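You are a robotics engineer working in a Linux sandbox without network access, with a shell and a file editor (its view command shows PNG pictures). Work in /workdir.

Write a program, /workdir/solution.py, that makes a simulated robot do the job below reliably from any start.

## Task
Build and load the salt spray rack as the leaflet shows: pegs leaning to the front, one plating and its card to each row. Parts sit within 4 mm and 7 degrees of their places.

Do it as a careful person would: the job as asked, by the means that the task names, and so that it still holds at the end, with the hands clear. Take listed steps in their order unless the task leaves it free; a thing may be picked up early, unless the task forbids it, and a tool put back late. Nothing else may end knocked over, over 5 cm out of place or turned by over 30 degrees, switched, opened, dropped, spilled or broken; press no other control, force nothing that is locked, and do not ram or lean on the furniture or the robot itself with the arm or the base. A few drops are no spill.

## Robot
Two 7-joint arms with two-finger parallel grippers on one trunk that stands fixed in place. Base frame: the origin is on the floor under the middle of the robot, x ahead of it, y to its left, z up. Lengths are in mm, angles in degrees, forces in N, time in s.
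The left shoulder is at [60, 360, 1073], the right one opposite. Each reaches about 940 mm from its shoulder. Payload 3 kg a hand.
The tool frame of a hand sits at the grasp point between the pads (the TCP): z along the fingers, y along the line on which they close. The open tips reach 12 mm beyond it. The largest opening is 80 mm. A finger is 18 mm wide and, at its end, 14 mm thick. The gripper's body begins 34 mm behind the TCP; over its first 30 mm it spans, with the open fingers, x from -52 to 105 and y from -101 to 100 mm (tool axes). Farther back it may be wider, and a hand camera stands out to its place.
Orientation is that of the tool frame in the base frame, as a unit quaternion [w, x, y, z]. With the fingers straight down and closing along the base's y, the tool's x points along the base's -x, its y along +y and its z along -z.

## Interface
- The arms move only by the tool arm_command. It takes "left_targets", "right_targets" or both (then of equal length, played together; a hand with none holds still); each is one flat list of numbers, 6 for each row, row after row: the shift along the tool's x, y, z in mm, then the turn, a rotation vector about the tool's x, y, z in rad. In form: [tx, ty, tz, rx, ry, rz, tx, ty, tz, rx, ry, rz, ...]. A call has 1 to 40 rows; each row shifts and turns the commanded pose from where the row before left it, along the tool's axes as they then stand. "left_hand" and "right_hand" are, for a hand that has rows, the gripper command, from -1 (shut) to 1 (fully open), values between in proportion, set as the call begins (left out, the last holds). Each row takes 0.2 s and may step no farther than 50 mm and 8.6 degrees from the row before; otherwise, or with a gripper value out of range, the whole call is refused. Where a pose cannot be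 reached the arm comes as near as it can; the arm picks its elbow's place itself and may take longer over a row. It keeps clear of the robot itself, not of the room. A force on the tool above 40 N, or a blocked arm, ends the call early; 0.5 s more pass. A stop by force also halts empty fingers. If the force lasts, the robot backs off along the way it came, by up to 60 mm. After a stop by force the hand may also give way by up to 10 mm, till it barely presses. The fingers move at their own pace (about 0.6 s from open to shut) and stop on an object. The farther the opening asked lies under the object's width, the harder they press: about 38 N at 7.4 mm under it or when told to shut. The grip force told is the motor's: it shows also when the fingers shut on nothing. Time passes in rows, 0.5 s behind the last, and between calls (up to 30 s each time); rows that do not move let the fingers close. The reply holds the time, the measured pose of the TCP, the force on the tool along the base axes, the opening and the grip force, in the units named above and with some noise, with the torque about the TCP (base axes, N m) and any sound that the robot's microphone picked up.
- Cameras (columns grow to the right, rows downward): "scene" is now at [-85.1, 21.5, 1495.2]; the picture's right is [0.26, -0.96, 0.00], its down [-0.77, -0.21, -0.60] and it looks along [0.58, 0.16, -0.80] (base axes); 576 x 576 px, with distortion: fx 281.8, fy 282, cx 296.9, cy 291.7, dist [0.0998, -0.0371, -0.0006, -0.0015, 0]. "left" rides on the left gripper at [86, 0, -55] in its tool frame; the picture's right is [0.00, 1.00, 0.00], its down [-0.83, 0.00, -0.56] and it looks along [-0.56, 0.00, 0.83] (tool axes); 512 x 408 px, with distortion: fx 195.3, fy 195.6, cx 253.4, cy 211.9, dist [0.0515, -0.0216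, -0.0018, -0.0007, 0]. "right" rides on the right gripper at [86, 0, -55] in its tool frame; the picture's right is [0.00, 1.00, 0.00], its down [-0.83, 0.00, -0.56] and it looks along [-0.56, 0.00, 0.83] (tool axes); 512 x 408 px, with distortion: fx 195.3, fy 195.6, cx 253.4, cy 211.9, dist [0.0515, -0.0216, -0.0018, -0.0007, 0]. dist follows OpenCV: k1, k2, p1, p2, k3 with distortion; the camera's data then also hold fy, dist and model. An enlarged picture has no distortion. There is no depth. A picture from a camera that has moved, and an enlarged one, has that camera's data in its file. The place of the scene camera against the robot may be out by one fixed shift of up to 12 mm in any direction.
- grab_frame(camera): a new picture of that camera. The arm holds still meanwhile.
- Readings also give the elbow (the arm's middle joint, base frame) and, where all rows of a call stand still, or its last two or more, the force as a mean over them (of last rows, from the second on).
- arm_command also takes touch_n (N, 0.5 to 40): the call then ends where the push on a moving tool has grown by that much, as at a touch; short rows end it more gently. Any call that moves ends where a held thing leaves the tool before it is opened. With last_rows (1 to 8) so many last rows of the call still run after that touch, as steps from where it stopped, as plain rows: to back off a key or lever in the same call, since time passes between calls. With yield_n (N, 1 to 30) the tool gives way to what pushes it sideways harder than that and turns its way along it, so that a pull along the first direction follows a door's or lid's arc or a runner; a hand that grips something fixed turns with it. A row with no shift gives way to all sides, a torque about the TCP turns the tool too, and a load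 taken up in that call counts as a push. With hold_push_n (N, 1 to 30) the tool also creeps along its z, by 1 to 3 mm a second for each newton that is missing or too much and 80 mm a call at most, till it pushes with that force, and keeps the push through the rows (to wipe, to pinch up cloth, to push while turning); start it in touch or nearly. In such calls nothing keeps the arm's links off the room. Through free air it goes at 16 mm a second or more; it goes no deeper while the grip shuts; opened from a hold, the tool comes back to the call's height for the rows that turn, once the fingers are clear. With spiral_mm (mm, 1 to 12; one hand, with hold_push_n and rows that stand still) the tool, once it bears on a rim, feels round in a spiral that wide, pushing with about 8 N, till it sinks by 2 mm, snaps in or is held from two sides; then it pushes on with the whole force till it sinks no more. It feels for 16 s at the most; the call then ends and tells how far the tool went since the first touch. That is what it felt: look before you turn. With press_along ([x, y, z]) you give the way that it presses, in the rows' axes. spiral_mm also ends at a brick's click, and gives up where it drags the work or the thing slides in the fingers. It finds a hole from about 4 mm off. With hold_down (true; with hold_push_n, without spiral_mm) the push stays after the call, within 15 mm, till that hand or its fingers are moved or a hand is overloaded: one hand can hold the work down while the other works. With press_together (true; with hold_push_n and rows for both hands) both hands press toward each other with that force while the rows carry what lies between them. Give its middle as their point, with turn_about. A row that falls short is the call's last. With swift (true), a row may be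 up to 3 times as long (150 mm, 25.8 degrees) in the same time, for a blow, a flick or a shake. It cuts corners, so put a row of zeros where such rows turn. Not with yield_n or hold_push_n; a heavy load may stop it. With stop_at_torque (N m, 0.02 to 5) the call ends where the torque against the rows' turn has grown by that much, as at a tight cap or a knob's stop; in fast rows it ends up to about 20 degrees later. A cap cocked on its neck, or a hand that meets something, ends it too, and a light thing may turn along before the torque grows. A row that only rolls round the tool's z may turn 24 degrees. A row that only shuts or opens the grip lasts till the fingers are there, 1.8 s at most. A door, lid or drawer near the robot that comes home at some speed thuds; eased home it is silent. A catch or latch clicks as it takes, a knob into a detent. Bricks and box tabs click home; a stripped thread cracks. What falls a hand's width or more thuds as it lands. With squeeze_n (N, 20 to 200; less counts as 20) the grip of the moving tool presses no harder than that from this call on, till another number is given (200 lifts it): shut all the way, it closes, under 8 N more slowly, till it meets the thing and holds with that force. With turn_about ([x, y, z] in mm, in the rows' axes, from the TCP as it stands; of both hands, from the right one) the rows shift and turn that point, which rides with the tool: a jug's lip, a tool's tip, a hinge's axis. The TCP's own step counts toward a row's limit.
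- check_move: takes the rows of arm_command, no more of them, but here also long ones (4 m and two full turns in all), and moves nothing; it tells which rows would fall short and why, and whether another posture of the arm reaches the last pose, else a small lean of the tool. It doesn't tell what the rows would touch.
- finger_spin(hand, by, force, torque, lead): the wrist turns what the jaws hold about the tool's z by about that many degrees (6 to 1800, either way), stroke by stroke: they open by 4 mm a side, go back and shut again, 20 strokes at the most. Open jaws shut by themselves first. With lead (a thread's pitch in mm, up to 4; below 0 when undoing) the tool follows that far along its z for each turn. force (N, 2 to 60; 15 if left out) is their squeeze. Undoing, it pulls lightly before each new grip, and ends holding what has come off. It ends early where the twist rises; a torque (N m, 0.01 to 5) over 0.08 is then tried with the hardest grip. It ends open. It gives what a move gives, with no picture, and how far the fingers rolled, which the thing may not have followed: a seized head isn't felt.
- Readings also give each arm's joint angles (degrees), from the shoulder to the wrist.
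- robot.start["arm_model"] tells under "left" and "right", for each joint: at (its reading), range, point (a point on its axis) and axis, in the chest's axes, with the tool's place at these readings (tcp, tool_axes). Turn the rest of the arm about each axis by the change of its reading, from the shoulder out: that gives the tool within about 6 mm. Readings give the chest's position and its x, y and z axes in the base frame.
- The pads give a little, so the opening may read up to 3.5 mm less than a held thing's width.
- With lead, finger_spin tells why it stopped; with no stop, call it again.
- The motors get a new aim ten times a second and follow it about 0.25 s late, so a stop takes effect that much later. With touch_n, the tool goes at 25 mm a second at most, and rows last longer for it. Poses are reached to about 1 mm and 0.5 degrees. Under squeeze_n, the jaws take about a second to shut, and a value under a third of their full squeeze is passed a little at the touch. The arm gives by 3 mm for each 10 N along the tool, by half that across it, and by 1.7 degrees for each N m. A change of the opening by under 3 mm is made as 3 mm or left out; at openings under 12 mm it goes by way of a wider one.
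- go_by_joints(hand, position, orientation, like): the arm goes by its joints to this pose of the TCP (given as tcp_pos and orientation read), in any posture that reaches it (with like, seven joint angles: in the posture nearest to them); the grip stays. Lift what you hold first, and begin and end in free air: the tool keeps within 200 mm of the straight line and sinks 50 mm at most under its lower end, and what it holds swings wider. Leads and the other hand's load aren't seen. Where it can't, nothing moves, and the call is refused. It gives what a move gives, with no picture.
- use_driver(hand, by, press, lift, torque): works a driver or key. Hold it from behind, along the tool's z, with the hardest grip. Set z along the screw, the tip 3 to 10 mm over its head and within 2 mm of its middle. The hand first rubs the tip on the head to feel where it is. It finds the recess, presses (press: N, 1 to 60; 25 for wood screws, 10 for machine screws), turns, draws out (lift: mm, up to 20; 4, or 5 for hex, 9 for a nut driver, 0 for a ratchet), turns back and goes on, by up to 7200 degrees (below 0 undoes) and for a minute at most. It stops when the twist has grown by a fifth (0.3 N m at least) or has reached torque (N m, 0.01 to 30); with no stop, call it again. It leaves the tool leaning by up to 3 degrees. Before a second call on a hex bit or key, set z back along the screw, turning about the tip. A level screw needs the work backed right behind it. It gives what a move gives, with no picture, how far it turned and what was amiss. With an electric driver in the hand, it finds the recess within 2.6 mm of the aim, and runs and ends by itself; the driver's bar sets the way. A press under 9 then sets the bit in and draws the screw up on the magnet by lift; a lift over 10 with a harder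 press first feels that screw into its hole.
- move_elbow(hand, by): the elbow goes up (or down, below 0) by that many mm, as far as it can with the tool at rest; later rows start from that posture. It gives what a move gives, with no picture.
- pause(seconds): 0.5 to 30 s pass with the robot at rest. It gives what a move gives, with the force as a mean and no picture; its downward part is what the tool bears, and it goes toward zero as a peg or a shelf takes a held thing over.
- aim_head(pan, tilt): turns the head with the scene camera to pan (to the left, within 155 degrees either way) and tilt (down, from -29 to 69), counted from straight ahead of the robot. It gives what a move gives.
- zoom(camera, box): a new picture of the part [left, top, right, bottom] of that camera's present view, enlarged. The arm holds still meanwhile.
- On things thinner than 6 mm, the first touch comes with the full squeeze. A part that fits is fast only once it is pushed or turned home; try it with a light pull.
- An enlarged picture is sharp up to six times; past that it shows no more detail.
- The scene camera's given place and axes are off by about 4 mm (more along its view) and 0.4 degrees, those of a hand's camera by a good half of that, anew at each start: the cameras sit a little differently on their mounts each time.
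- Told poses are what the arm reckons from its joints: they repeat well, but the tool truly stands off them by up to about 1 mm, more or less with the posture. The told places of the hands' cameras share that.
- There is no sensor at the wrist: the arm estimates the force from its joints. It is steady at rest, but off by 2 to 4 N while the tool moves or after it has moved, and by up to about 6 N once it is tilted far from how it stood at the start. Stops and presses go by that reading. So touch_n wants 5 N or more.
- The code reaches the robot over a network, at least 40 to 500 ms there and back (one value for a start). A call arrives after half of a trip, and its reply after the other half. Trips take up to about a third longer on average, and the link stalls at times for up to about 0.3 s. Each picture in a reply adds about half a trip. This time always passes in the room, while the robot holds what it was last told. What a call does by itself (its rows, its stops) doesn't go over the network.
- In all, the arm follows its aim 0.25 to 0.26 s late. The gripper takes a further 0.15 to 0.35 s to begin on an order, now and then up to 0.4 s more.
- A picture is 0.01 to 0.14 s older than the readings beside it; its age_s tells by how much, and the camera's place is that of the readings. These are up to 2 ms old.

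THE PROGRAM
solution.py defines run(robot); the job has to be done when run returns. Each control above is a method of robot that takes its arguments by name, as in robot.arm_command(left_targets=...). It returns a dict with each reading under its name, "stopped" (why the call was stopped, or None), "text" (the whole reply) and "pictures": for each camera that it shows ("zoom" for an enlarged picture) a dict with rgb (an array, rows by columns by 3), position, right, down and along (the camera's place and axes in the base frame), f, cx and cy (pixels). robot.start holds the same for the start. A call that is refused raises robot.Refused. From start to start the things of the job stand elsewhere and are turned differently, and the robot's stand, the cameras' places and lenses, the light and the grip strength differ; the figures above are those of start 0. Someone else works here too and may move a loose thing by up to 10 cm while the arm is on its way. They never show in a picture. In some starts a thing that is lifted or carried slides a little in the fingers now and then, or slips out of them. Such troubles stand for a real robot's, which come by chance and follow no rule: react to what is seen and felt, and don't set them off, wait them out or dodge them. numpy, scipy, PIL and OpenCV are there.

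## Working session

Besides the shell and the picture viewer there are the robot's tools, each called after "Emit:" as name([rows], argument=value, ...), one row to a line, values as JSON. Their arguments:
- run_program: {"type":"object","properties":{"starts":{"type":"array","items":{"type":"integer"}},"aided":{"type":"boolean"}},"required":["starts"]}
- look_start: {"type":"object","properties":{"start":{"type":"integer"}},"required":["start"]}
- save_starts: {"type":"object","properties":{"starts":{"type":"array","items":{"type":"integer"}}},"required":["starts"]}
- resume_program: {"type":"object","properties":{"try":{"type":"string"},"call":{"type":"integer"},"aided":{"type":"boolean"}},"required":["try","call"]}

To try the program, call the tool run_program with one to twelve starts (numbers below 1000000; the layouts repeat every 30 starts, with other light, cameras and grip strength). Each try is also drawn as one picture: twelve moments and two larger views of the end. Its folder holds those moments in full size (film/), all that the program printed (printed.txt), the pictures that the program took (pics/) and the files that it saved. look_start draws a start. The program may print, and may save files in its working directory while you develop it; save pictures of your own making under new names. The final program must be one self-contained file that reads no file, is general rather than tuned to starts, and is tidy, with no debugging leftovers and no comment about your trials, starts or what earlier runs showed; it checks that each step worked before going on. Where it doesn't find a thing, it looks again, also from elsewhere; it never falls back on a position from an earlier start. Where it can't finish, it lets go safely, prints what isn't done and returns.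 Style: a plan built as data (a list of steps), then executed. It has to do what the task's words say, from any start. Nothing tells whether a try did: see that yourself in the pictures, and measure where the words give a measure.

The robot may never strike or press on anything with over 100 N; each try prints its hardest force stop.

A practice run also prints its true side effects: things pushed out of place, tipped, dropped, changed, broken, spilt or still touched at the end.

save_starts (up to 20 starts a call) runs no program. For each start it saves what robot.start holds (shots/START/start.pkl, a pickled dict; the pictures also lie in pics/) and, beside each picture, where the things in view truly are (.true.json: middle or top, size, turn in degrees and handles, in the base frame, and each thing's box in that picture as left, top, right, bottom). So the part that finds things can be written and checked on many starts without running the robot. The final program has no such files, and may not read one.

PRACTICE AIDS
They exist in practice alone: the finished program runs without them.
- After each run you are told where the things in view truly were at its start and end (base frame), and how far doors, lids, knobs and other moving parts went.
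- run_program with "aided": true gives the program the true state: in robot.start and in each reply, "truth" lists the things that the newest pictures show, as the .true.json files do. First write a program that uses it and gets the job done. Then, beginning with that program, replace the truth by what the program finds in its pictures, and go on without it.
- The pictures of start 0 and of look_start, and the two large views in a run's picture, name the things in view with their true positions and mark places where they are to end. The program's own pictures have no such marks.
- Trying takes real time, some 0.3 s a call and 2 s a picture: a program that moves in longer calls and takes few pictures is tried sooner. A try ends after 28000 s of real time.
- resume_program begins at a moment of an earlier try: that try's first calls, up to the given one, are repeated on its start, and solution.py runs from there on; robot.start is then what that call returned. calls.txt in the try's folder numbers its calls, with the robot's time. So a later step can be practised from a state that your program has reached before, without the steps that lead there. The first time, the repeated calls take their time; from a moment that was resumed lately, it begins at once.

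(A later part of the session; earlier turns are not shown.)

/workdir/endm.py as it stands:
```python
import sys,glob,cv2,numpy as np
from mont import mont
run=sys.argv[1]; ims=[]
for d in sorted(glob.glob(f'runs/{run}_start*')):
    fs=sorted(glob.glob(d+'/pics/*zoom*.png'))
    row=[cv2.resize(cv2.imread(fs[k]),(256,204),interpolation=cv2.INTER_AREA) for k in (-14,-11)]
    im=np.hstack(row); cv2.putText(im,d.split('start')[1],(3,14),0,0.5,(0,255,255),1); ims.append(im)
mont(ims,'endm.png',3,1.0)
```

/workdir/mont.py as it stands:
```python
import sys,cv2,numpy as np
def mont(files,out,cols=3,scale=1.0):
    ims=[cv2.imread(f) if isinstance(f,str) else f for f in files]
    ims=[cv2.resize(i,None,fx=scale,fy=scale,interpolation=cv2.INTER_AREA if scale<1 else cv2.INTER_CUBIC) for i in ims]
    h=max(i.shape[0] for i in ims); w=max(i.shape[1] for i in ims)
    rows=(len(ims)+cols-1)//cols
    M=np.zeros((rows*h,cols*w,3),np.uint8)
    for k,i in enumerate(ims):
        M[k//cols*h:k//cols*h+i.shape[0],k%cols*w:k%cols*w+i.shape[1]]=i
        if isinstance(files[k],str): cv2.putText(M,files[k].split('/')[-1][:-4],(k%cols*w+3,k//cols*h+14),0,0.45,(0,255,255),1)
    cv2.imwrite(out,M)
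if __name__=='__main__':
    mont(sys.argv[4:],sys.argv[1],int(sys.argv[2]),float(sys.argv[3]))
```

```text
black nut 2: 0.3 mm and 0.3 degrees from its place
black nut 3: 0.7 mm and 0.6 degrees from its place
black nut 4: 1.0 mm and 1.8 degrees from its place
green card: 1.2 mm and 0.9 degrees from its place
silver nut 1: 1.0 mm and 1.4 degrees from its place
silver nut 2: 0.4 mm and 1.2 degrees from its place
silver nut 3: 0.1 mm and 0.4 degrees from its place
silver nut 4: 0.5 mm and 0.5 degrees from its place
blue card: 0.3 mm and 0.3 degrees from its place
gold nut 1: 0.3 mm and 0.1 degrees from its place
gold nut 2: 0.4 mm and 0.5 degrees from its place
gold nut 3: 0.5 mm and 0.5 degrees from its place
gold nut 4: 0.9 mm and 0.2 degrees from its place
red card: 0.3 mm and 0.7 degrees from its place
The rack is built and loaded.

start 167: the program ran to its end; ended at 810 s after 494 calls; force stops 0; side effects: none; picture: runs/059_start167/film.png
truly, at the start (base frame, mm): grey rack base middle [447.0, 68.0, 761.0], turned -91.0 degrees; stepped rack end middle [304.0, 187.0, 790.0], turned 3.0 degrees; stepped rack end middle [309.0, 5.0, 790.0], turned 12.0 degrees; peg bar middle [386.0, 306.0, 768.0], turned -4.0 degrees; silver test nut middle [370.0, -140.0, 768.0], turned -86.0 degrees; silver test nut middle [320.0, -144.0, 768.0], turned -86.0 degrees; silver test nut middle [328.0, -239.0, 768.0], turned -86.0 degrees; silver test nut middle [420.0, -136.0, 768.0], turned -86.0 degrees; blue lot card middle [580.0, -290.0, 775.0], turned -80.0 degrees; peg bar middle [454.0, 382.0, 768.0], turned -2.0 degrees; gold test nut middle [428.0, -232.0, 768.0], turned -86.0 degrees; gold test nut middle [378.0, -236.0, 768.0], turned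 -86.0 degrees; gold test nut middle [474.0, -180.0, 768.0], turned -86.0 degrees; gold test nut middle [424.0, -184.0, 768.0], turned -86.0 degrees; red lot card middle [564.0, -192.0, 775.0], turned -80.0 degrees; peg bar middle [436.0, 462.0, 768.0], turned -2.0 degrees
truly, at the end (base frame, mm): grey rack base middle [447.0, 68.0, 761.0], turned -91.0 degrees; stepped rack end middle [449.0, 173.0, 800.0], turned -91.0 degrees; stepped rack end middle [445.0, -37.0, 800.0], turned -91.0 degrees; peg bar middle [447.0, 68.0, 826.0], turned -91.0 degrees; silver test nut middle [394.0, 146.0, 818.0], turned -92.0 degrees; silver test nut middle [393.0, 108.0, 818.0], turned -91.0 degrees; silver test nut middle [391.0, 32.0, 818.0], turned -91.0 degrees; silver test nut middle [392.0, 70.0, 818.0], turned -92.0 degrees; blue lot card middle [395.0, -8.0, 829.0], turned -91.0 degrees; peg bar middle [397.0, 70.0, 806.0], turned -91.0 degrees; gold test nut middle [442.0, 69.0, 838.0], turned -91.0 degrees; gold test nut middle [441.0, 31.0, 838.0], turned -91.0 degrees; gold test nut middle [444.0, 145.0, 838.0], turned -92.0 degrees; gold test nut middle [443.0, 107.0, 838.0], turned -91.0 degrees; red lot card middle [445.0, -9.0, 849.0], turned -91.0 degrees; peg bar middle [497.0, 68.0, 846.0], turned -91.0 degrees
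right end: 0.5 mm and 0.1 degrees from its place
left end: 2.0 mm and 0.2 degrees from its place
front bar: the part slipped out of the fingers
front bar: 0.6 mm and 0.1 degrees from its place
middle bar: 0.6 mm and 0.1 degrees from its place
back bar: 0.2 mm and 0.1 degrees from its place
black nut 1: 0.8 mm and 0.3 degrees from its place
black nut 2: 1.1 mm and 0.6 degrees from its place
black nut 3: 0.9 mm and 0.7 degrees from its place
black nut 4: 1.2 mm and 0.4 degrees from its place
gold nut 1: 1.3 mm and 0.5 degrees from its place
gold nut 2: 1.0 mm and 0.5 degrees from its place
gold nut 3: 0.7 mm and 0.3 degrees from its place
gold nut 4: 0.3 mm and 0.5 degrees from its place
silver nut 1: 1.0 mm and 0.4 degrees from its place
silver nut 2: 0.9 mm and 0.5 degrees from its place
silver nut 3: 1.2 mm and 0.5 degrees from its place
silver nut 4: 0.6 mm and 0.6 degrees from its place
green card: 1.3 mm and 0.3 degrees from its place
red card: 1.0 mm and 0.1 degrees from its place
blue card: 1.6 mm and 1.2 degrees from its place
black nut 1: 0.5 mm and 0.1 degrees from its place
black nut 2: 0.4 mm and 0.4 degrees from its place
black nut 3: 0.5 mm and 0.4 degrees from its place
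black nut 4: 0.9 mm and 0.2 degrees from its place
green card: 0.7 mm and 0.4 degrees from its place
silver nut 1: 0.4 mm and 0.5 degrees from its place
silver nut 2: 0.4 mm and 0.5 degrees from its place
silver nut 3: 0.2 mm and 1.0 degrees from its place
silver nut 4: 0.5 mm and 0.2 degrees from its place
blue card: 0.4 mm and 0.1 degrees from its place
gold nut 1: 0.7 mm and 1.1 degrees from its place
gold nut 2: 1.3 mm and 0.7 degrees from its place
gold nut 3: 1.4 mm and 0.3 degrees from its place
gold nut 4: 1.2 mm and 0.5 degrees from its place
red card: 1.0 mm and 0.5 degrees from its place
The rack is built and loaded.

start 168: the program ran to its end; ended at 606 s after 475 calls; force stops 0; side effects: none; picture: runs/059_start168/film.png
truly, at the start (base frame, mm): grey rack base middle [551.0, 182.0, 761.0], turned -85.0 degrees; stepped rack end middle [401.0, 236.0, 790.0], turned 4.0 degrees; stepped rack end middle [401.0, 65.0, 790.0], turned -10.0 degrees; peg bar middle [532.0, 370.0, 768.0], turned 1.0 degrees; silver test nut middle [484.0, -82.0, 768.0], turned -90.0 degrees; silver test nut middle [434.0, -82.0, 768.0], turned -90.0 degrees; silver test nut middle [434.0, -178.0, 768.0], turned -90.0 degrees; silver test nut middle [534.0, -82.0, 768.0], turned -90.0 degrees; blue lot card middle [668.0, -217.0, 775.0], turned -88.0 degrees; peg bar middle [513.0, 424.0, 768.0], turned -3.0 degrees; gold test nut middle [534.0, -178.0, 768.0], turned -90.0 degrees; gold test nut middle [484.0, -178.0, 768.0], turned -90.0 degrees; gold test nut middle [584.0, -131.0, 768.0], turned -90.0 degrees; gold test nut middle [534.0, -130.0, 768.0], turned -90.0 degrees; red lot card middle [664.0, -117.0, 775.0], turned -88.0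 degrees; peg bar middle [501.0, 521.0, 768.0], turned 2.0 degrees
truly, at the end (base frame, mm): grey rack base middle [551.0, 182.0, 761.0], turned -85.0 degrees; stepped rack end middle [543.0, 287.0, 800.0], turned -85.0 degrees; stepped rack end middle [560.0, 77.0, 800.0], turned -85.0 degrees; peg bar middle [601.0, 185.0, 846.0], turned -85.0 degrees; silver test nut middle [494.0, 214.0, 818.0], turned -85.0 degrees; silver test nut middle [497.0, 176.0, 818.0], turned -86.0 degrees; silver test nut middle [500.0, 138.0, 819.0], turned -85.0 degrees; silver test nut middle [491.0, 252.0, 818.0], turned -85.0 degrees; blue lot card middle [508.0, 99.0, 829.0], turned -85.0 degrees; peg bar middle [551.0, 181.0, 826.0], turned -86.0 degrees; gold test nut middle [550.0, 142.0, 839.0], turned -86.0 degrees; gold test nut middle [547.0, 180.0, 839.0], turned -86.0 degrees; gold test nut middle [541.0, 256.0, 838.0], turned -86.0 degrees; gold test nut middle [544.0, 218.0, 838.0], turned -86.0 degrees; red lot card middle [557.0, 103.0, 849.0], turned -86.0 degrees; peg bar middle [502.0, 177.0, 806.0], turned -85.0 degrees
right end: 0.3 mm and 0.1 degrees from its place
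left end: 0.5 mm and 0.2 degrees from its place
front bar: 1.0 mm and 0.4 degrees from its place
middle bar: 1.2 mm and 0.3 degrees from its place
back bar: 1.5 mm and 0.3 degrees from its place
black nut 1: the part does not show where it was seen
black nut 1: 1.7 mm and 0.5 degrees from its place
black nut 2: 1.3 mm and 0.7 degrees from its place
black nut 3: 1.5 mm and 0.7 degrees from its place
black nut 4: 1.8 mm and 0.8 degrees from its place
gold nut 1: 1.5 mm and 1.0 degrees from its place
gold nut 2: 1.1 mm and 0.6 degrees from its place
gold nut 3: 1.5 mm and 0.5 degrees from its place
gold nut 4: 1.6 mm and 0.7 degrees from its place
silver nut 1: 1.2 mm and 0.7 degrees from its place
silver nut 2: 0.8 mm and 0.3 degrees from its place
silver nut 3: 0.8 mm and 0.3 degrees from its place
silver nut 4: 0.8 mm and 0.8 degrees from its place
green card: 0.5 mm and 0.2 degrees from its place
red card: 0.4 mm and 0.5 degrees from its place
blue card: 0.5 mm and 0.3 degrees from its place
black nut 1: 1.0 mm and 0.5 degrees from its place
black nut 2: 0.9 mm and 0.9 degrees from its place
black nut 3: 0.9 mm and 1.0 degrees from its place
black nut 4: 0.9 mm and 0.5 degrees from its place
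green card: 0.3 mm and 0.7 degrees from its place
silver nut 1: 0.7 mm and 0.6 degrees from its place
silver nut 2: 0.3 mm and 0.8 degrees from its place
silver nut 3: 0.3 mm and 0.2 degrees from its place
silver nut 4: 0.7 mm and 0.4 degrees from its place
blue card: 0.1 mm and 0.1 degrees from its place
gold nut 1: 0.5 mm and 0.3 degrees from its place
gold nut 2: 0.7 mm and 0.6 degrees from its place
gold nut 3: 0.5 mm and 0.8 degrees from its place
gold nut 4: 0.6 mm and 0.5 degrees from its place
red card: 0.6 mm and 0.5 degrees from its place
The rack is built and loaded.

start 169: the program ran to its end; ended at 727 s after 501 calls; force stops 0; side effects: none; picture: runs/059_start169/film.png
truly, at the start (base frame, mm): grey rack base middle [559.0, 199.0, 761.0], turned -90.0 degrees; stepped rack end middle [428.0, 283.0, 790.0], turned -8.0 degrees; stepped rack end middle [402.0, 89.0, 790.0], turned 16.0 degrees; peg bar middle [520.0, 448.0, 768.0], turned 13.0 degrees; silver test nut middle [475.0, -59.0, 768.0], turned -88.0 degrees; silver test nut middle [425.0, -61.0, 768.0], turned -88.0 degrees; silver test nut middle [429.0, -157.0, 768.0], turned -88.0 degrees; silver test nut middle [525.0, -57.0, 768.0], turned -88.0 degrees; blue lot card middle [678.0, -142.0, 775.0], turned -80.0 degrees; peg bar middle [368.0, 328.0, 768.0], turned -91.0 degrees; gold test nut middle [529.0, -153.0, 768.0], turned -88.0 degrees; gold test nut middle [479.0, -155.0, 768.0], turned -88.0 degrees; gold test nut middle [577.0, -103.0, 768.0], turned -88.0 degrees; gold test nut middle [527.0, -105.0, 768.0], turned -88.0 degrees; red lot card middle [661.0, -43.0, 775.0], turned -80.0 degrees; peg bar middle [604.0, 534.0, 768.0], turned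 178.0 degrees
truly, at the end (base frame, mm): grey rack base middle [559.0, 199.0, 761.0], turned -90.0 degrees; stepped rack end middle [558.0, 94.0, 800.0], turned -90.0 degrees; stepped rack end middle [559.0, 304.0, 800.0], turned -90.0 degrees; peg bar middle [509.0, 200.0, 806.0], turned -90.0 degrees; silver test nut middle [505.0, 276.0, 818.0], turned -90.0 degrees; silver test nut middle [505.0, 201.0, 819.0], turned -91.0 degrees; silver test nut middle [505.0, 163.0, 819.0], turned -90.0 degrees; silver test nut middle [505.0, 238.0, 818.0], turned -90.0 degrees; blue lot card middle [509.0, 123.0, 829.0], turned -90.0 degrees; peg bar middle [559.0, 200.0, 826.0], turned -90.0 degrees; gold test nut middle [555.0, 201.0, 839.0], turned -90.0 degrees; gold test nut middle [555.0, 162.0, 839.0], turned -90.0 degrees; gold test nut middle [555.0, 238.0, 838.0], turned -91.0 degrees; gold test nut middle [555.0, 276.0, 838.0], turned -89.0 degrees; red lot card middle [559.0, 123.0, 849.0], turned -90.0 degrees; peg bar middle [609.0, 199.0, 846.0], turned -90.0 degrees
right end: 0.4 mm and 0.2 degrees from its place
left end: 0.2 mm and 0.1 degrees from its place
front bar: 0.7 mm and 0.3 degrees from its place
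middle bar: 0.6 mm and 0.3 degrees from its place
back bar: 0.2 mm and 0.1 degrees from its place
black nut 1: 0.8 mm and 0.1 degrees from its place
black nut 2: 0.8 mm and 0.2 degrees from its place
black nut 3: 1.0 mm and 0.5 degrees from its place
black nut 4: 1.1 mm and 0.4 degrees from its place
gold nut 1: 1.0 mm and 0.6 degrees from its place
gold nut 2: 0.9 mm and 0.7 degrees from its place
gold nut 3: 1.1 mm and 0.6 degrees from its place
gold nut 4: 0.8 mm and 0.4 degrees from its place
silver nut 1: the part does not show where it was seen
silver nut 1: 0.6 mm and 0.5 degrees from its place
silver nut 2: the part does not show where it was seen
silver nut 2: 0.3 mm and 0.6 degrees from its place
silver nut 3: 0.6 mm and 0.6 degrees from its place
silver nut 4: 0.4 mm and 0.4 degrees from its place
green card: 1.0 mm and 0.7 degrees from its place
red card: 0.9 mm and 0.5 degrees from its place
blue card: 0.6 mm and 1.2 degrees from its place
black nut 1: 0.9 mm and 0.7 degrees from its place
black nut 2: 0.4 mm and 0.4 degrees from its place
black nut 3: 0.3 mm and 0.3 degrees from its place
black nut 4: 1.2 mm and 0.3 degrees from its place
green card: 1.0 mm and 0.8 degrees from its place
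silver nut 1: 0.7 mm and 0.5 degrees from its place
silver nut 2: 0.7 mm and 0.5 degrees from its place
silver nut 3: 0.4 mm and 0.5 degrees from its place
silver nut 4: 0.7 mm and 0.9 degrees from its place
blue card: 0.7 mm and 0.3 degrees from its place
gold nut 1: 0.6 mm and 1.0 degrees from its place
gold nut 2: 1.0 mm and 1.0 degrees from its place
gold nut 3: 0.7 mm and 0.8 degrees from its place
gold nut 4: 1.0 mm and 0.8 degrees from its place
red card: 0.6 mm and 0.8 degrees from its place
The rack is built and loaded.

start 170: the program ran to its end; ended at 744 s after 453 calls; force stops 0; side effects: none; picture: runs/059_start170/film.png
truly, at the start (base frame, mm): grey rack base middle [537.0, 131.0, 761.0], turned -96.0 degrees; stepped rack end middle [386.0, 178.0, 790.0], turned 1.0 degrees; stepped rack end middle [410.0, 10.0, 790.0], turned 0.0 degrees; peg bar middle [518.0, 314.0, 768.0], turned 5.0 degrees; silver test nut middle [485.0, -127.0, 768.0], turned -88.0 degrees; silver test nut middle [435.0, -128.0, 768.0], turned -88.0 degrees; silver test nut middle [437.0, -224.0, 768.0], turned -88.0 degrees; silver test nut middle [535.0, -125.0, 768.0], turned -88.0 degrees; blue lot card middle [669.0, -291.0, 775.0], turned -96.0 degrees; peg bar middle [531.0, 373.0, 768.0], turned 3.0 degrees; gold test nut middle [537.0, -221.0, 768.0], turned -88.0 degrees; gold test nut middle [487.0, -223.0, 768.0], turned -88.0 degrees; gold test nut middle [586.0, -172.0, 768.0], turned -88.0 degrees; gold test nut middle [536.0, -173.0, 768.0], turned -88.0 degrees; red lot card middle [679.0, -191.0, 775.0], turned -96.0 degrees; peg bar middle [493.0, 448.0, 768.0], turned -179.0 degrees
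truly, at the end (base frame, mm): grey rack base middle [537.0, 131.0, 761.0], turned -96.0 degrees; stepped rack end middle [548.0, 235.0, 800.0], turned -96.0 degrees; stepped rack end middle [527.0, 26.0, 800.0], turned -96.0 degrees; peg bar middle [587.0, 126.0, 846.0], turned -96.0 degrees; silver test nut middle [484.0, 138.0, 819.0], turned -96.0 degrees; silver test nut middle [491.0, 213.0, 818.0], turned -96.0 degrees; silver test nut middle [481.0, 100.0, 819.0], turned -96.0 degrees; silver test nut middle [488.0, 175.0, 818.0], turned -95.0 degrees; blue lot card middle [480.0, 60.0, 829.0], turned -96.0 degrees; peg bar middle [488.0, 137.0, 806.0], turned -96.0 degrees; gold test nut middle [530.0, 95.0, 839.0], turned -96.0 degrees; gold test nut middle [538.0, 171.0, 839.0], turned -96.0 degrees; gold test nut middle [533.0, 133.0, 839.0], turned -96.0 degrees; gold test nut middle [541.0, 208.0, 838.0], turned -96.0 degrees; red lot card middle [529.0, 55.0, 849.0], turned -96.0 degrees; peg bar middle [538.0, 132.0, 826.0], turned -96.0 degrees
right end: 0.2 mm and 0.0 degrees from its place
left end: 0.5 mm and 0.1 degrees from its place
front bar: 0.7 mm and 0.3 degrees from its place
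middle bar: 0.7 mm and 0.1 degrees from its place
back bar: 0.7 mm and 0.2 degrees from its place
black nut 1: 0.8 mm and 0.5 degrees from its place
black nut 2: 0.8 mm and 0.3 degrees from its place
black nut 3: 1.0 mm and 0.3 degrees from its place
black nut 4: 0.8 mm and 0.3 degrees from its place
gold nut 1: 1.0 mm and 0.2 degrees from its place
gold nut 2: 0.9 mm and 0.4 degrees from its place
gold nut 3: 0.7 mm and 0.6 degrees from its place
gold nut 4: 0.8 mm and 0.3 degrees from its place
silver nut 1: 0.7 mm and 0.4 degrees from its place
silver nut 2: 0.4 mm and 0.6 degrees from its place
silver nut 3: 0.6 mm and 0.3 degrees from its place
silver nut 4: 0.2 mm and 0.4 degrees from its place
green card: 1.7 mm and 0.4 degrees from its place
red card: 1.7 mm and 1.3 degrees from its place
blue card: 1.0 mm and 0.7 degrees from its place
black nut 1: 0.8 mm and 1.0 degrees from its place
black nut 2: 1.0 mm and 0.5 degrees from its place
black nut 3: 0.5 mm and 0.1 degrees from its place
black nut 4: 0.8 mm and 0.4 degrees from its place
green card: 1.4 mm and 0.6 degrees from its place
silver nut 1: 0.6 mm and 0.4 degrees from its place
silver nut 2: 0.5 mm and 1.0 degrees from its place
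silver nut 3: 0.8 mm and 1.2 degrees from its place
silver nut 4: 1.3 mm and 1.5 degrees from its place
blue card: 1.0 mm and 0.9 degrees from its place
gold nut 1: 1.0 mm and 0.5 degrees from its place
gold nut 2: 0.6 mm and 0.7 degrees from its place
gold nut 3: 0.6 mm and 0.4 degrees from its place
gold nut 4: 1.1 mm and 0.4 degrees from its place
red card: 0.6 mm and 0.5 degrees from its place
The rack is built and loaded.

start 171: the program ran to its end; ended at 822 s after 534 calls; force stops 0; side effects: none; picture: runs/059_start171/film.png
truly, at the start (base frame, mm): grey rack base middle [541.0, 255.0, 761.0], turned -85.0 degrees; stepped rack end middle [394.0, 328.0, 790.0], turned 4.0 degrees; stepped rack end middle [381.0, 148.0, 790.0], turned -2.0 degrees; peg bar middle [512.0, 447.0, 768.0], turned 8.0 degrees; silver test nut middle [462.0, 13.0, 768.0], turned -91.0 degrees; silver test nut middle [412.0, 13.0, 768.0], turned -91.0 degrees; silver test nut middle [410.0, -83.0, 768.0], turned -91.0 degrees; silver test nut middle [512.0, 12.0, 768.0], turned -91.0 degrees; blue lot card middle [689.0, -133.0, 775.0], turned -111.0 degrees; peg bar middle [566.0, 532.0, 768.0], turned -6.0 degrees; gold test nut middle [510.0, -84.0, 768.0], turned -91.0 degrees; gold test nut middle [460.0, -83.0, 768.0], turned -91.0 degrees; gold test nut middle [561.0, -37.0, 768.0], turned -91.0 degrees; gold test nut middle [511.0, -36.0, 768.0], turned -91.0 degrees; red lot card middle [725.0, -39.0, 775.0], turned -111.0 degrees; peg bar middle [537.0, 600.0, 768.0], turned 176.0 degrees
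truly, at the end (base frame, mm): grey rack base middle [541.0, 255.0, 761.0], turned -85.0 degrees; stepped rack end middle [533.0, 360.0, 800.0], turned -85.0 degrees; stepped rack end middle [550.0, 151.0, 800.0], turned -85.0 degrees; peg bar middle [542.0, 255.0, 826.0], turned -85.0 degrees; silver test nut middle [484.0, 290.0, 818.0], turned -85.0 degrees; silver test nut middle [488.0, 253.0, 819.0], turned -85.0 degrees; silver test nut middle [490.0, 215.0, 819.0], turned -86.0 degrees; silver test nut middle [481.0, 328.0, 818.0], turned -86.0 degrees; blue lot card middle [498.0, 175.0, 829.0], turned -85.0 degrees; peg bar middle [492.0, 252.0, 806.0], turned -86.0 degrees; gold test nut middle [538.0, 254.0, 839.0], turned -85.0 degrees; gold test nut middle [541.0, 216.0, 839.0], turned -85.0 degrees; gold test nut middle [531.0, 330.0, 838.0], turned -145.0 degrees; gold test nut middle [534.0, 292.0, 839.0], turned -85.0 degrees; red lot card middle [548.0, 178.0, 849.0], turned -85.0 degrees; peg bar middle [592.0, 259.0, 846.0], turned -85.0 degrees
right end: 0.7 mm and 0.3 degrees from its place
left end: 0.6 mm and 0.2 degrees from its place
front bar: 0.7 mm and 0.1 degrees from its place
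middle bar: 0.2 mm and 0.2 degrees from its place
back bar: 0.6 mm and 0.2 degrees from its place
black nut 1: 1.3 mm and 0.6 degrees from its place
black nut 2: 0.9 mm and 0.4 degrees from its place
black nut 3: 0.9 mm and 0.5 degrees from its place
black nut 4: the part slipped out of the fingers
black nut 4: 1.7 mm and 0.7 degrees from its place
gold nut 1: 0.2 mm and 0.4 degrees from its place
gold nut 2: 0.8 mm and 1.0 degrees from its place
gold nut 3: 1.0 mm and 0.8 degrees from its place
gold nut 4: 0.9 mm and 0.3 degrees from its place
silver nut 1: 1.4 mm and 0.6 degrees from its place
silver nut 2: the part does not show where it was seen
silver nut 2: 0.9 mm and 0.2 degrees from its place
silver nut 3: the part does not show where it was seen
silver nut 3: 0.8 mm and 0.2 degrees from its place
silver nut 4: 0.3 mm and 0.3 degrees from its place
green card: 1.0 mm and 0.6 degrees from its place
red card: 0.6 mm and 0.6 degrees from its place
blue card: 1.0 mm and 0.4 degrees from its place
black nut 1: 0.5 mm and 0.2 degrees from its place
black nut 2: 0.3 mm and 0.3 degrees from its place
black nut 3: 0.7 mm and 0.4 degrees from its place
black nut 4: 1.2 mm and 0.9 degrees from its place
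green card: 0.5 mm and 0.9 degrees from its place
silver nut 1: 0.6 mm and 0.5 degrees from its place
silver nut 2: 0.6 mm and 0.3 degrees from its place
silver nut 3: 0.7 mm and 0.5 degrees from its place
silver nut 4: 0.7 mm and 0.4 degrees from its place
blue card: 0.4 mm and 0.8 degrees from its place
gold nut 1: 0.9 mm and 0.3 degrees from its place
gold nut 2: 0.7 mm and 0.3 degrees from its place
gold nut 3: 0.7 mm and 0.2 degrees from its place
gold nut 4: 0.5 mm and 0.1 degrees from its place
red card: 0.2 mm and 0.5 degrees from its place
The rack is built and loaded.

start 172: the program ran to its end; ended at 772 s after 550 calls; force stops 0; side effects: none; picture: runs/059_start172/film.png
truly, at the start (base frame, mm): grey rack base middle [446.0, 137.0, 761.0], turned -94.0 degrees; stepped rack end middle [310.0, 242.0, 790.0], turned 8.0 degrees; stepped rack end middle [313.0, 58.0, 790.0], turned -3.0 degrees; peg bar middle [448.0, 375.0, 768.0], turned -1.0 degrees; silver test nut middle [381.0, -87.0, 768.0], turned -91.0 degrees; silver test nut middle [331.0, -86.0, 768.0], turned -91.0 degrees; silver test nut middle [328.0, -182.0, 768.0], turned -91.0 degrees; silver test nut middle [431.0, -89.0, 768.0], turned -91.0 degrees; blue lot card middle [640.0, -230.0, 775.0], turned -69.0 degrees; peg bar middle [456.0, 438.0, 768.0], turned 3.0 degrees; gold test nut middle [428.0, -185.0, 768.0], turned -91.0 degrees; gold test nut middle [378.0, -183.0, 768.0], turned -91.0 degrees; gold test nut middle [480.0, -138.0, 768.0], turned -91.0 degrees; gold test nut middle [430.0, -137.0, 768.0], turned -91.0 degrees; red lot card middle [605.0, -137.0, 775.0], turned -69.0 degrees; peg bar middle [543.0, 514.0, 768.0], turned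 5.0 degrees
truly, at the end (base frame, mm): grey rack base middle [446.0, 137.0, 761.0], turned -94.0 degrees; stepped rack end middle [455.0, 242.0, 800.0], turned -94.0 degrees; stepped rack end middle [439.0, 32.0, 800.0], turned -94.0 degrees; peg bar middle [397.0, 140.0, 806.0], turned -94.0 degrees; silver test nut middle [398.0, 216.0, 818.0], turned -95.0 degrees; silver test nut middle [395.0, 178.0, 818.0], turned -94.0 degrees; silver test nut middle [390.0, 102.0, 818.0], turned -95.0 degrees; silver test nut middle [393.0, 140.0, 818.0], turned -95.0 degrees; blue lot card middle [391.0, 63.0, 829.0], turned -94.0 degrees; peg bar middle [447.0, 136.0, 826.0], turned -94.0 degrees; gold test nut middle [442.0, 137.0, 838.0], turned -94.0 degrees; gold test nut middle [439.0, 99.0, 838.0], turned -94.0 degrees; gold test nut middle [445.0, 174.0, 838.0], turned -94.0 degrees; gold test nut middle [448.0, 212.0, 838.0], turned -94.0 degrees; red lot card middle [442.0, 59.0, 849.0], turned -94.0 degrees; peg bar middle [497.0, 133.0, 846.0], turned -94.0 degrees
right end: 0.2 mm and 0.1 degrees from its place
left end: the part slipped out of the fingers
left end: 0.9 mm and 0.2 degrees from its place
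front bar: 0.9 mm and 0.2 degrees from its place
middle bar: 0.9 mm and 0.2 degrees from its place
back bar: the part slipped out of the fingers
back bar: 0.9 mm and 0.3 degrees from its place
black nut 1: 1.4 mm and 0.5 degrees from its place
black nut 2: 1.0 mm and 0.2 degrees from its place
black nut 3: 1.1 mm and 0.4 degrees from its place
black nut 4: the part slipped out of the fingers
black nut 4: 1.0 mm and 0.6 degrees from its place
gold nut 1: 0.5 mm and 0.7 degrees from its place
gold nut 2: 0.7 mm and 0.9 degrees from its place
gold nut 3: 1.3 mm and 0.9 degrees from its place
gold nut 4: 1.3 mm and 0.6 degrees from its place
silver nut 1: 1.0 mm and 0.5 degrees from its place
silver nut 2: 1.1 mm and 0.7 degrees from its place
silver nut 3: 0.9 mm and 0.5 degrees from its place
silver nut 4: 0.4 mm and 1.5 degrees from its place
green card: 0.3 mm and 0.3 degrees from its place
red card: 1.3 mm and 0.6 degrees from its place
blue card: 0.4 mm and 0.1 degrees from its place
black nut 1: 0.5 mm and 0.6 degrees from its place
black nut 2: 0.4 mm and 0.7 degrees from its place
black nut 3: 0.3 mm and 0.2 degrees from its place
black nut 4: 0.7 mm and 0.4 degrees from its place
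green card: 0.4 mm and 0.3 degrees from its place
silver nut 1: 0.4 mm and 0.7 degrees from its place
silver nut 2: 0.5 mm and 0.6 degrees from its place
silver nut 3: 0.4 mm and 0.6 degrees from its place
silver nut 4: 0.4 mm and 0.6 degrees from its place
blue card: 0.2 mm and 0.2 degrees from its place
gold nut 1: 0.7 mm and 0.8 degrees from its place
gold nut 2: 0.8 mm and 0.9 degrees from its place
gold nut 3: 0.6 mm and 0.8 degrees from its place
gold nut 4: 0.9 mm and 0.7 degrees from its place
red card: 2.0 mm and 0.6 degrees from its place
The rack is built and loaded.

start 173: the program ran to its end; ended at 591 s after 463 calls; force stops 0; side effects: none; picture: runs/059_start173/film.png
truly, at the start (base frame, mm): grey rack base middle [458.0, 81.0, 761.0], turned -88.0 degrees; stepped rack end middle [319.0, 187.0, 790.0], turned -15.0 degrees; stepped rack end middle [307.0, 15.0, 790.0], turned -5.0 degrees; peg bar middle [419.0, 289.0, 768.0], turned 0.0 degrees; silver test nut middle [370.0, -147.0, 768.0], turned -90.0 degrees; silver test nut middle [320.0, -147.0, 768.0], turned -90.0 degrees; silver test nut middle [320.0, -243.0, 768.0], turned -90.0 degrees; silver test nut middle [420.0, -147.0, 768.0], turned -90.0 degrees; blue lot card middle [602.0, -286.0, 775.0], turned -102.0 degrees; peg bar middle [417.0, 366.0, 768.0], turned 2.0 degrees; gold test nut middle [420.0, -243.0, 768.0], turned -90.0 degrees; gold test nut middle [370.0, -243.0, 768.0], turned -90.0 degrees; gold test nut middle [470.0, -196.0, 768.0], turned -90.0 degrees; gold test nut middle [420.0, -195.0, 768.0], turned -90.0 degrees; red lot card middle [622.0, -188.0, 775.0], turned -102.0 degrees; peg bar middle [449.0, 439.0, 768.0],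 turned 175.0 degrees
truly, at the end (base frame, mm): grey rack base middle [458.0, 81.0, 761.0], turned -88.0 degrees; stepped rack end middle [455.0, 187.0, 800.0], turned -88.0 degrees; stepped rack end middle [461.0, -23.0, 800.0], turned -88.0 degrees; peg bar middle [458.0, 82.0, 826.0], turned -88.0 degrees; silver test nut middle [403.0, 118.0, 818.0], turned -89.0 degrees; silver test nut middle [404.0, 81.0, 819.0], turned -88.0 degrees; silver test nut middle [405.0, 43.0, 819.0], turned -88.0 degrees; silver test nut middle [402.0, 156.0, 818.0], turned -88.0 degrees; blue lot card middle [410.0, 4.0, 829.0], turned -88.0 degrees; peg bar middle [408.0, 81.0, 806.0], turned -88.0 degrees; gold test nut middle [454.0, 82.0, 839.0], turned -88.0 degrees; gold test nut middle [455.0, 44.0, 839.0], turned -88.0 degrees; gold test nut middle [453.0, 119.0, 838.0], turned -88.0 degrees; gold test nut middle [452.0, 158.0, 838.0], turned -89.0 degrees; red lot card middle [461.0, 5.0, 849.0], turned -88.0 degrees; peg bar middle [508.0, 84.0, 846.0], turned -88.0 degrees
right end: 0.6 mm and 0.3 degrees from its place
left end: 0.8 mm and 0.1 degrees from its place
front bar: 0.9 mm and 0.2 degrees from its place
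middle bar: 1.0 mm and 0.2 degrees from its place
back bar: 0.4 mm and 0.1 degrees from its place
black nut 1: 1.7 mm and 0.6 degrees from its place
black nut 2: 1.5 mm and 0.5 degrees from its place
black nut 3: 1.6 mm and 0.5 degrees from its place
black nut 4: 1.4 mm and 0.4 degrees from its place
gold nut 1: 1.6 mm and 0.4 degrees from its place
gold nut 2: 1.7 mm and 0.3 degrees from its place
gold nut 3: 1.3 mm and 0.6 degrees from its place
gold nut 4: 0.7 mm and 0.6 degrees from its place
silver nut 1: 1.6 mm and 0.3 degrees from its place
silver nut 2: 1.0 mm and 0.6 degrees from its place
silver nut 3: 0.7 mm and 0.6 degrees from its place
silver nut 4: 0.4 mm and 0.5 degrees from its place
green card: 1.2 mm and 0.3 degrees from its place
red card: 1.3 mm and 0.8 degrees from its place
blue card: 1.8 mm and 1.4 degrees from its place
black nut 1: 0.7 mm and 0.4 degrees from its place
black nut 2: 0.7 mm and 0.5 degrees from its place
black nut 3: 0.7 mm and 0.2 degrees from its place
black nut 4: 0.6 mm and 0.3 degrees from its place
green card: 1.1 mm and 0.9 degrees from its place
silver nut 1: 0.4 mm and 0.3 degrees from its place
silver nut 2: 0.5 mm and 1.2 degrees from its place
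silver nut 3: 0.6 mm and 0.9 degrees from its place
silver nut 4: 0.7 mm and 0.8 degrees from its place
blue card: 1.0 mm and 0.6 degrees from its place
gold nut 1: 0.8 mm and 0.4 degrees from its place
gold nut 2: 0.7 mm and 0.1 degrees from its place
gold nut 3: 0.6 mm and 0.3 degrees from its place
gold nut 4: 0.9 mm and 0.4 degrees from its place
red card: 0.1 mm and 0.3 degrees from its place
The rack is built and loaded.

start 174: the program ran to its end; ended at 582 s after 476 calls; force stops 0; side effects: none; picture: runs/059_start174/film.png
truly, at the start (base frame, mm): grey rack base middle [530.0, 157.0, 761.0], turned -89.0 degrees; stepped rack end middle [381.0, 227.0, 790.0], turned 0.0 degrees; stepped rack end middle [410.0, 60.0, 790.0], turned 0.0 degrees; peg bar middle [516.0, 356.0, 768.0], turned 7.0 degrees; silver test nut middle [485.0, -82.0, 768.0], turned -92.0 degrees; silver test nut middle [435.0, -81.0, 768.0], turned -92.0 degrees; silver test nut middle [432.0, -177.0, 768.0], turned -92.0 degrees; silver test nut middle [535.0, -84.0, 768.0], turned -92.0 degrees; blue lot card middle [732.0, -227.0, 775.0], turned -68.0 degrees; peg bar middle [513.0, 430.0, 768.0], turned 3.0 degrees; gold test nut middle [532.0, -180.0, 768.0], turned -92.0 degrees; gold test nut middle [482.0, -178.0, 768.0], turned -92.0 degrees; gold test nut middle [583.0, -133.0, 768.0], turned -92.0 degrees; gold test nut middle [533.0, -132.0, 768.0], turned -92.0 degrees; red lot card middle [695.0, -134.0, 775.0], turned -68.0 degrees; peg bar middle [533.0, 491.0, 768.0], turned 7.0 degrees
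truly, at the end (base frame, mm): grey rack base middle [530.0, 157.0, 761.0], turned -89.0 degrees; stepped rack end middle [528.0, 262.0, 800.0], turned -89.0 degrees; stepped rack end middle [532.0, 52.0, 800.0], turned -89.0 degrees; peg bar middle [580.0, 159.0, 846.0], turned -89.0 degrees; silver test nut middle [474.0, 233.0, 818.0], turned -88.0 degrees; silver test nut middle [475.0, 157.0, 818.0], turned -89.0 degrees; silver test nut middle [476.0, 119.0, 818.0], turned -89.0 degrees; silver test nut middle [475.0, 195.0, 818.0], turned -89.0 degrees; blue lot card middle [481.0, 80.0, 829.0], turned -89.0 degrees; peg bar middle [480.0, 157.0, 806.0], turned -89.0 degrees; gold test nut middle [526.0, 120.0, 839.0], turned -89.0 degrees; gold test nut middle [526.0, 158.0, 838.0], turned -88.0 degrees; gold test nut middle [525.0, 195.0, 838.0], turned -89.0 degrees; gold test nut middle [524.0, 233.0, 838.0], turned -89.0 degrees; red lot card middle [531.0, 80.0, 849.0], turned -89.0 degrees; peg bar middle [530.0, 158.0, 826.0], turned -89.0 degrees
right end: 0.4 mm and 0.1 degrees from its place
left end: 0.3 mm and 0.2 degrees from its place
front bar: 0.8 mm and 0.2 degrees from its place
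middle bar: 1.0 mm and 0.2 degrees from its place
back bar: 1.1 mm and 0.0 degrees from its place
black nut 1: 1.7 mm and 0.4 degrees from its place
black nut 2: 1.4 mm and 0.3 degrees from its place
black nut 3: 1.3 mm and 0.5 degrees from its place
black nut 4: 1.2 mm and 0.4 degrees from its place
gold nut 1: 1.7 mm and 0.3 degrees from its place
gold nut 2: 1.3 mm and 0.6 degrees from its place
gold nut 3: 1.1 mm and 0.9 degrees from its place
gold nut 4: 0.7 mm and 0.3 degrees from its place
silver nut 1: 1.1 mm and 0.1 degrees from its place
silver nut 2: 0.9 mm and 0.7 degrees from its place
silver nut 3: the part does not show where it was seen
silver nut 3: 0.9 mm and 0.7 degrees from its place
silver nut 4: 1.0 mm and 0.7 degrees from its place
green card: 2.3 mm and 1.2 degrees from its place
red card: 2.9 mm and 2.2 degrees from its place
blue card: 0.5 mm and 0.6 degrees from its place
black nut 1: 0.6 mm and 0.2 degrees from its place
black nut 2: 0.5 mm and 0.4 degrees from its place
black nut 3: 0.8 mm and 0.8 degrees from its place
black nut 4: 0.8 mm and 1.7 degrees from its place
green card: 1.3 mm and 0.4 degrees from its place
silver nut 1: 0.6 mm and 0.4 degrees from its place
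silver nut 2: 0.6 mm and 0.8 degrees from its place
silver nut 3: 0.6 mm and 0.1 degrees from its place
silver nut 4: 0.8 mm and 0.7 degrees from its place
blue card: 0.4 mm and 0.5 degrees from its place
gold nut 1: 0.4 mm and 0.4 degrees from its place
gold nut 2: 0.6 mm and 0.7 degrees from its place
gold nut 3: 0.4 mm and 0.7 degrees from its place
gold nut 4: 0.7 mm and 0.6 degrees from its place
red card: 0.4 mm and 0.9 degrees from its place
The rack is built and loaded.

start 175: the program ran to its end; ended at 1167 s after 632 calls; force stops 0; side effects: none; picture: runs/059_start175/film.png
truly, at the start (base frame, mm): grey rack base middle [443.0, 131.0, 761.0], turned -83.0 degrees; stepped rack end middle [303.0, 257.0, 790.0], turned 3.0 degrees; stepped rack end middle [294.0, 76.0, 790.0], turned -8.0 degrees; peg bar middle [397.0, 365.0, 768.0], turned 1.0 degrees; silver test nut middle [384.0, -90.0, 768.0], turned -94.0 degrees; silver test nut middle [335.0, -86.0, 768.0], turned -94.0 degrees; silver test nut middle [327.0, -182.0, 768.0], turned -94.0 degrees; silver test nut middle [434.0, -93.0, 768.0], turned -94.0 degrees; blue lot card middle [575.0, -199.0, 775.0], turned -122.0 degrees; peg bar middle [392.0, 416.0, 768.0], turned 0.0 degrees; gold test nut middle [427.0, -189.0, 768.0], turned -94.0 degrees; gold test nut middle [377.0, -185.0, 768.0], turned -94.0 degrees; gold test nut middle [481.0, -145.0, 768.0], turned -94.0 degrees; gold test nut middle [431.0, -141.0, 768.0], turned -94.0 degrees; red lot card middle [628.0, -114.0, 775.0], turned -122.0 degrees; peg bar middle [386.0, 488.0, 768.0], turned -10.0 degrees
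truly, at the end (base frame, mm): grey rack base middle [443.0, 131.0, 761.0], turned -83.0 degrees; stepped rack end middle [431.0, 235.0, 800.0], turned -83.0 degrees; stepped rack end middle [455.0, 26.0, 800.0], turned -84.0 degrees; peg bar middle [492.0, 137.0, 846.0], turned -84.0 degrees; silver test nut middle [380.0, 201.0, 818.0], turned -84.0 degrees; silver test nut middle [393.0, 89.0, 819.0], turned -24.0 degrees; silver test nut middle [389.0, 127.0, 819.0], turned -83.0 degrees; silver test nut middle [384.0, 163.0, 818.0], turned -83.0 degrees; blue lot card middle [403.0, 50.0, 829.0], turned -84.0 degrees; peg bar middle [443.0, 132.0, 826.0], turned -84.0 degrees; gold test nut middle [438.0, 132.0, 839.0], turned -83.0 degrees; gold test nut middle [442.0, 94.0, 838.0], turned -83.0 degrees; gold test nut middle [430.0, 207.0, 838.0], turned -84.0 degrees; gold test nut middle [434.0, 169.0, 839.0], turned -84.0 degrees; red lot card middle [452.0, 54.0, 849.0], turned -84.0 degrees; peg bar middle [393.0, 126.0, 806.0], turned -84.0 degrees
right end: 0.2 mm and 0.2 degrees from its place
left end: 0.6 mm and 0.2 degrees from its place
front bar: 1.1 mm and 0.3 degrees from its place
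middle bar: 0.9 mm and 0.2 degrees from its place
back bar: 1.2 mm and 0.3 degrees from its place
black nut 1: the part slipped out of the fingers
black nut 1: 0.8 mm and 0.4 degrees from its place
black nut 2: 1.3 mm and 0.8 degrees from its place
black nut 3: 1.2 mm and 0.5 degrees from its place
black nut 4: 1.4 mm and 0.5 degrees from its place
gold nut 1: 1.5 mm and 0.8 degrees from its place
gold nut 2: 1.4 mm and 0.7 degrees from its place
gold nut 3: 1.2 mm and 0.3 degrees from its place
gold nut 4: 1.2 mm and 1.0 degrees from its place
silver nut 1: 0.6 mm and 0.7 degrees from its place
silver nut 2: the part slipped out of the fingers
silver nut 2: 0.9 mm and 0.9 degrees from its place
silver nut 3: 0.9 mm and 1.0 degrees from its place
silver nut 4: 0.1 mm and 0.5 degrees from its place
green card: 1.4 mm and 0.3 degrees from its place
red card: 0.6 mm and 0.1 degrees from its place
blue card: 1.7 mm and 0.5 degrees from its place
black nut 1: 0.8 mm and 0.4 degrees from its place
black nut 2: 0.5 mm and 0.5 degrees from its place
black nut 3: 0.2 mm and 0.4 degrees from its place
black nut 4: 0.8 mm and 0.6 degrees from its place
green card: 0.9 mm and 1.0 degrees from its place
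silver nut 1: 0.8 mm and 0.8 degrees from its place
silver nut 2: 1.3 mm and 1.4 degrees from its place
silver nut 3: 0.6 mm and 0.7 degrees from its place
silver nut 4: 0.5 mm and 0.7 degrees from its place
blue card: 1.9 mm and 1.4 degrees from its place
gold nut 1: 0.6 mm and 1.0 degrees from its place
gold nut 2: 0.8 mm and 1.1 degrees from its place
gold nut 3: 1.6 mm and 0.4 degrees from its place
gold nut 4: 1.5 mm and 0.6 degrees from its place
red card: 1.0 mm and 0.5 degrees from its place
The rack is built and loaded.
```

```bash
cd /workdir && cmp solution.py solution_059.py && echo same && python3 endm.py 059 && ls -la endm.png && cat meas054.py
```

```text
same
-rw-r--r-- 1 agent agent 2072742 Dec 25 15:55 endm.png
import numpy as np
D={
152:((500,180,-89),"498 285 800 503 75 800 451 178 806 444 254 818 445 216 819 447 140 819 446 178 819 452 101 829 500 179 826 496 178 839 497 140 839 494 254 838 495 216 838 502 101 849 550 180 846"),
153:((548,104,-92),"552 210 800 544 0 800 548 106 826 497 183 818 495 145 819 494 108 818 492 69 819 495 30 829 498 107 806 543 69 839 544 106 839 546 145 839 547 182 838 545 28 849 598 103 846"),
154:((539,204,-85),"531 309 800 548 99 800 539 205 826 482 239 819 485 201 819 488 163 819 479 276 818 495 124 829 489 201 806 535 205 838 538 167 839 532 243 838 529 281 838 545 128 849 589 209 846"),
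155:((442,209,-86),"435 313 800 450 104 800 492 213 846 385 243 818 388 205 818 391 168 819 383 281 818 398 128 829 392 205 806 438 210 839 441 172 839 433 285 838 435 247 838 448 132 849 443 209 826"),
156:((484,117,-93),"489 222 800 479 11 800 484 118 826 432 159 818 434 197 818 428 83 818 430 121 819 431 43 829 435 120 806 479 81 839 480 118 839 482 156 839 484 194 838 481 40 849 535 114 846"),
157:((457,261,-91),"460 366 800 454 156 800 407 262 806 403 262 818 404 300 818 401 224 818 405 338 818 404 185 829 457 261 826 453 262 838 451 224 838 455 338 838 454 300 838 454 184 849 507 260 846"),
158:((442,232,-86),"434 337 800 450 127 800 492 236 846 385 267 818 388 229 819 391 191 819 382 304 818 398 152 829 442 233 826 441 195 839 438 232 838 432 309 839 435 271 838 448 156 849 393 229 806"),
159:((443,269,-90),"443 374 800 442 165 800 493 269 846 388 345 818 388 307 818 388 270 818 388 231 818 392 192 829 392 269 806 438 231 838 438 268 838 438 307 838 439 345 838 442 191 849 443 269 826"),
160:((589,134,-88),"585 239 800 593 29 800 539 131 806 534 168 819 535 130 819 536 92 819 532 206 819 542 53 829 639 136 846 584 133 838 586 95 839 583 171 838 582 210 838 592 56 849 589 134 826"),
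161:((600,169,-86),"607 65 800 593 275 800 550 167 806 541 243 818 544 206 819 548 130 818 546 168 819 555 90 829 600 171 826 598 133 839 593 209 839 596 171 839 591 247 838 604 93 849 650 174 846"),
162:((496,272,-95),"507 377 800 487 168 800 447 278 806 450 354 818 446 317 818 439 241 819 443 279 819 440 201 829 547 268 846 489 236 839 492 274 838 496 312 838 500 350 838 489 197 849 497 273 826"),
163:((539,263,-96),"550 367 800 528 158 800 589 258 846 489 308 818 486 270 819 482 232 819 494 345 818 481 192 829 490 269 806 531 227 839 535 265 839 539 303 839 543 340 839 530 186 849 539 264 826")}
S=[(105,0,800),(-105,0,800),(0,-50,806),(0,0,826),(0,50,846),(77,-50,829),(77,0,849)]+[(x,y-3.9,z) for x in(-76,-38,0,38) for y,z in((-50,818.5),(0,838.5))]
S=np.array(S,float)
for k,((x,y,a),t) in D.items():
    P=np.array(t.split(),float).reshape(-1,3); c,s=np.cos(np.radians(a)),np.sin(np.radians(a))
    W=np.c_[x+c*S[:,0]-s*S[:,1],y+s*S[:,0]+c*S[:,1],S[:,2]]
    d=np.linalg.norm(P[:,None]-W,axis=2); print(k,'seats filled',len(set(d.argmin(1))),'worst %.1f mm'%d.min(1).max())
```

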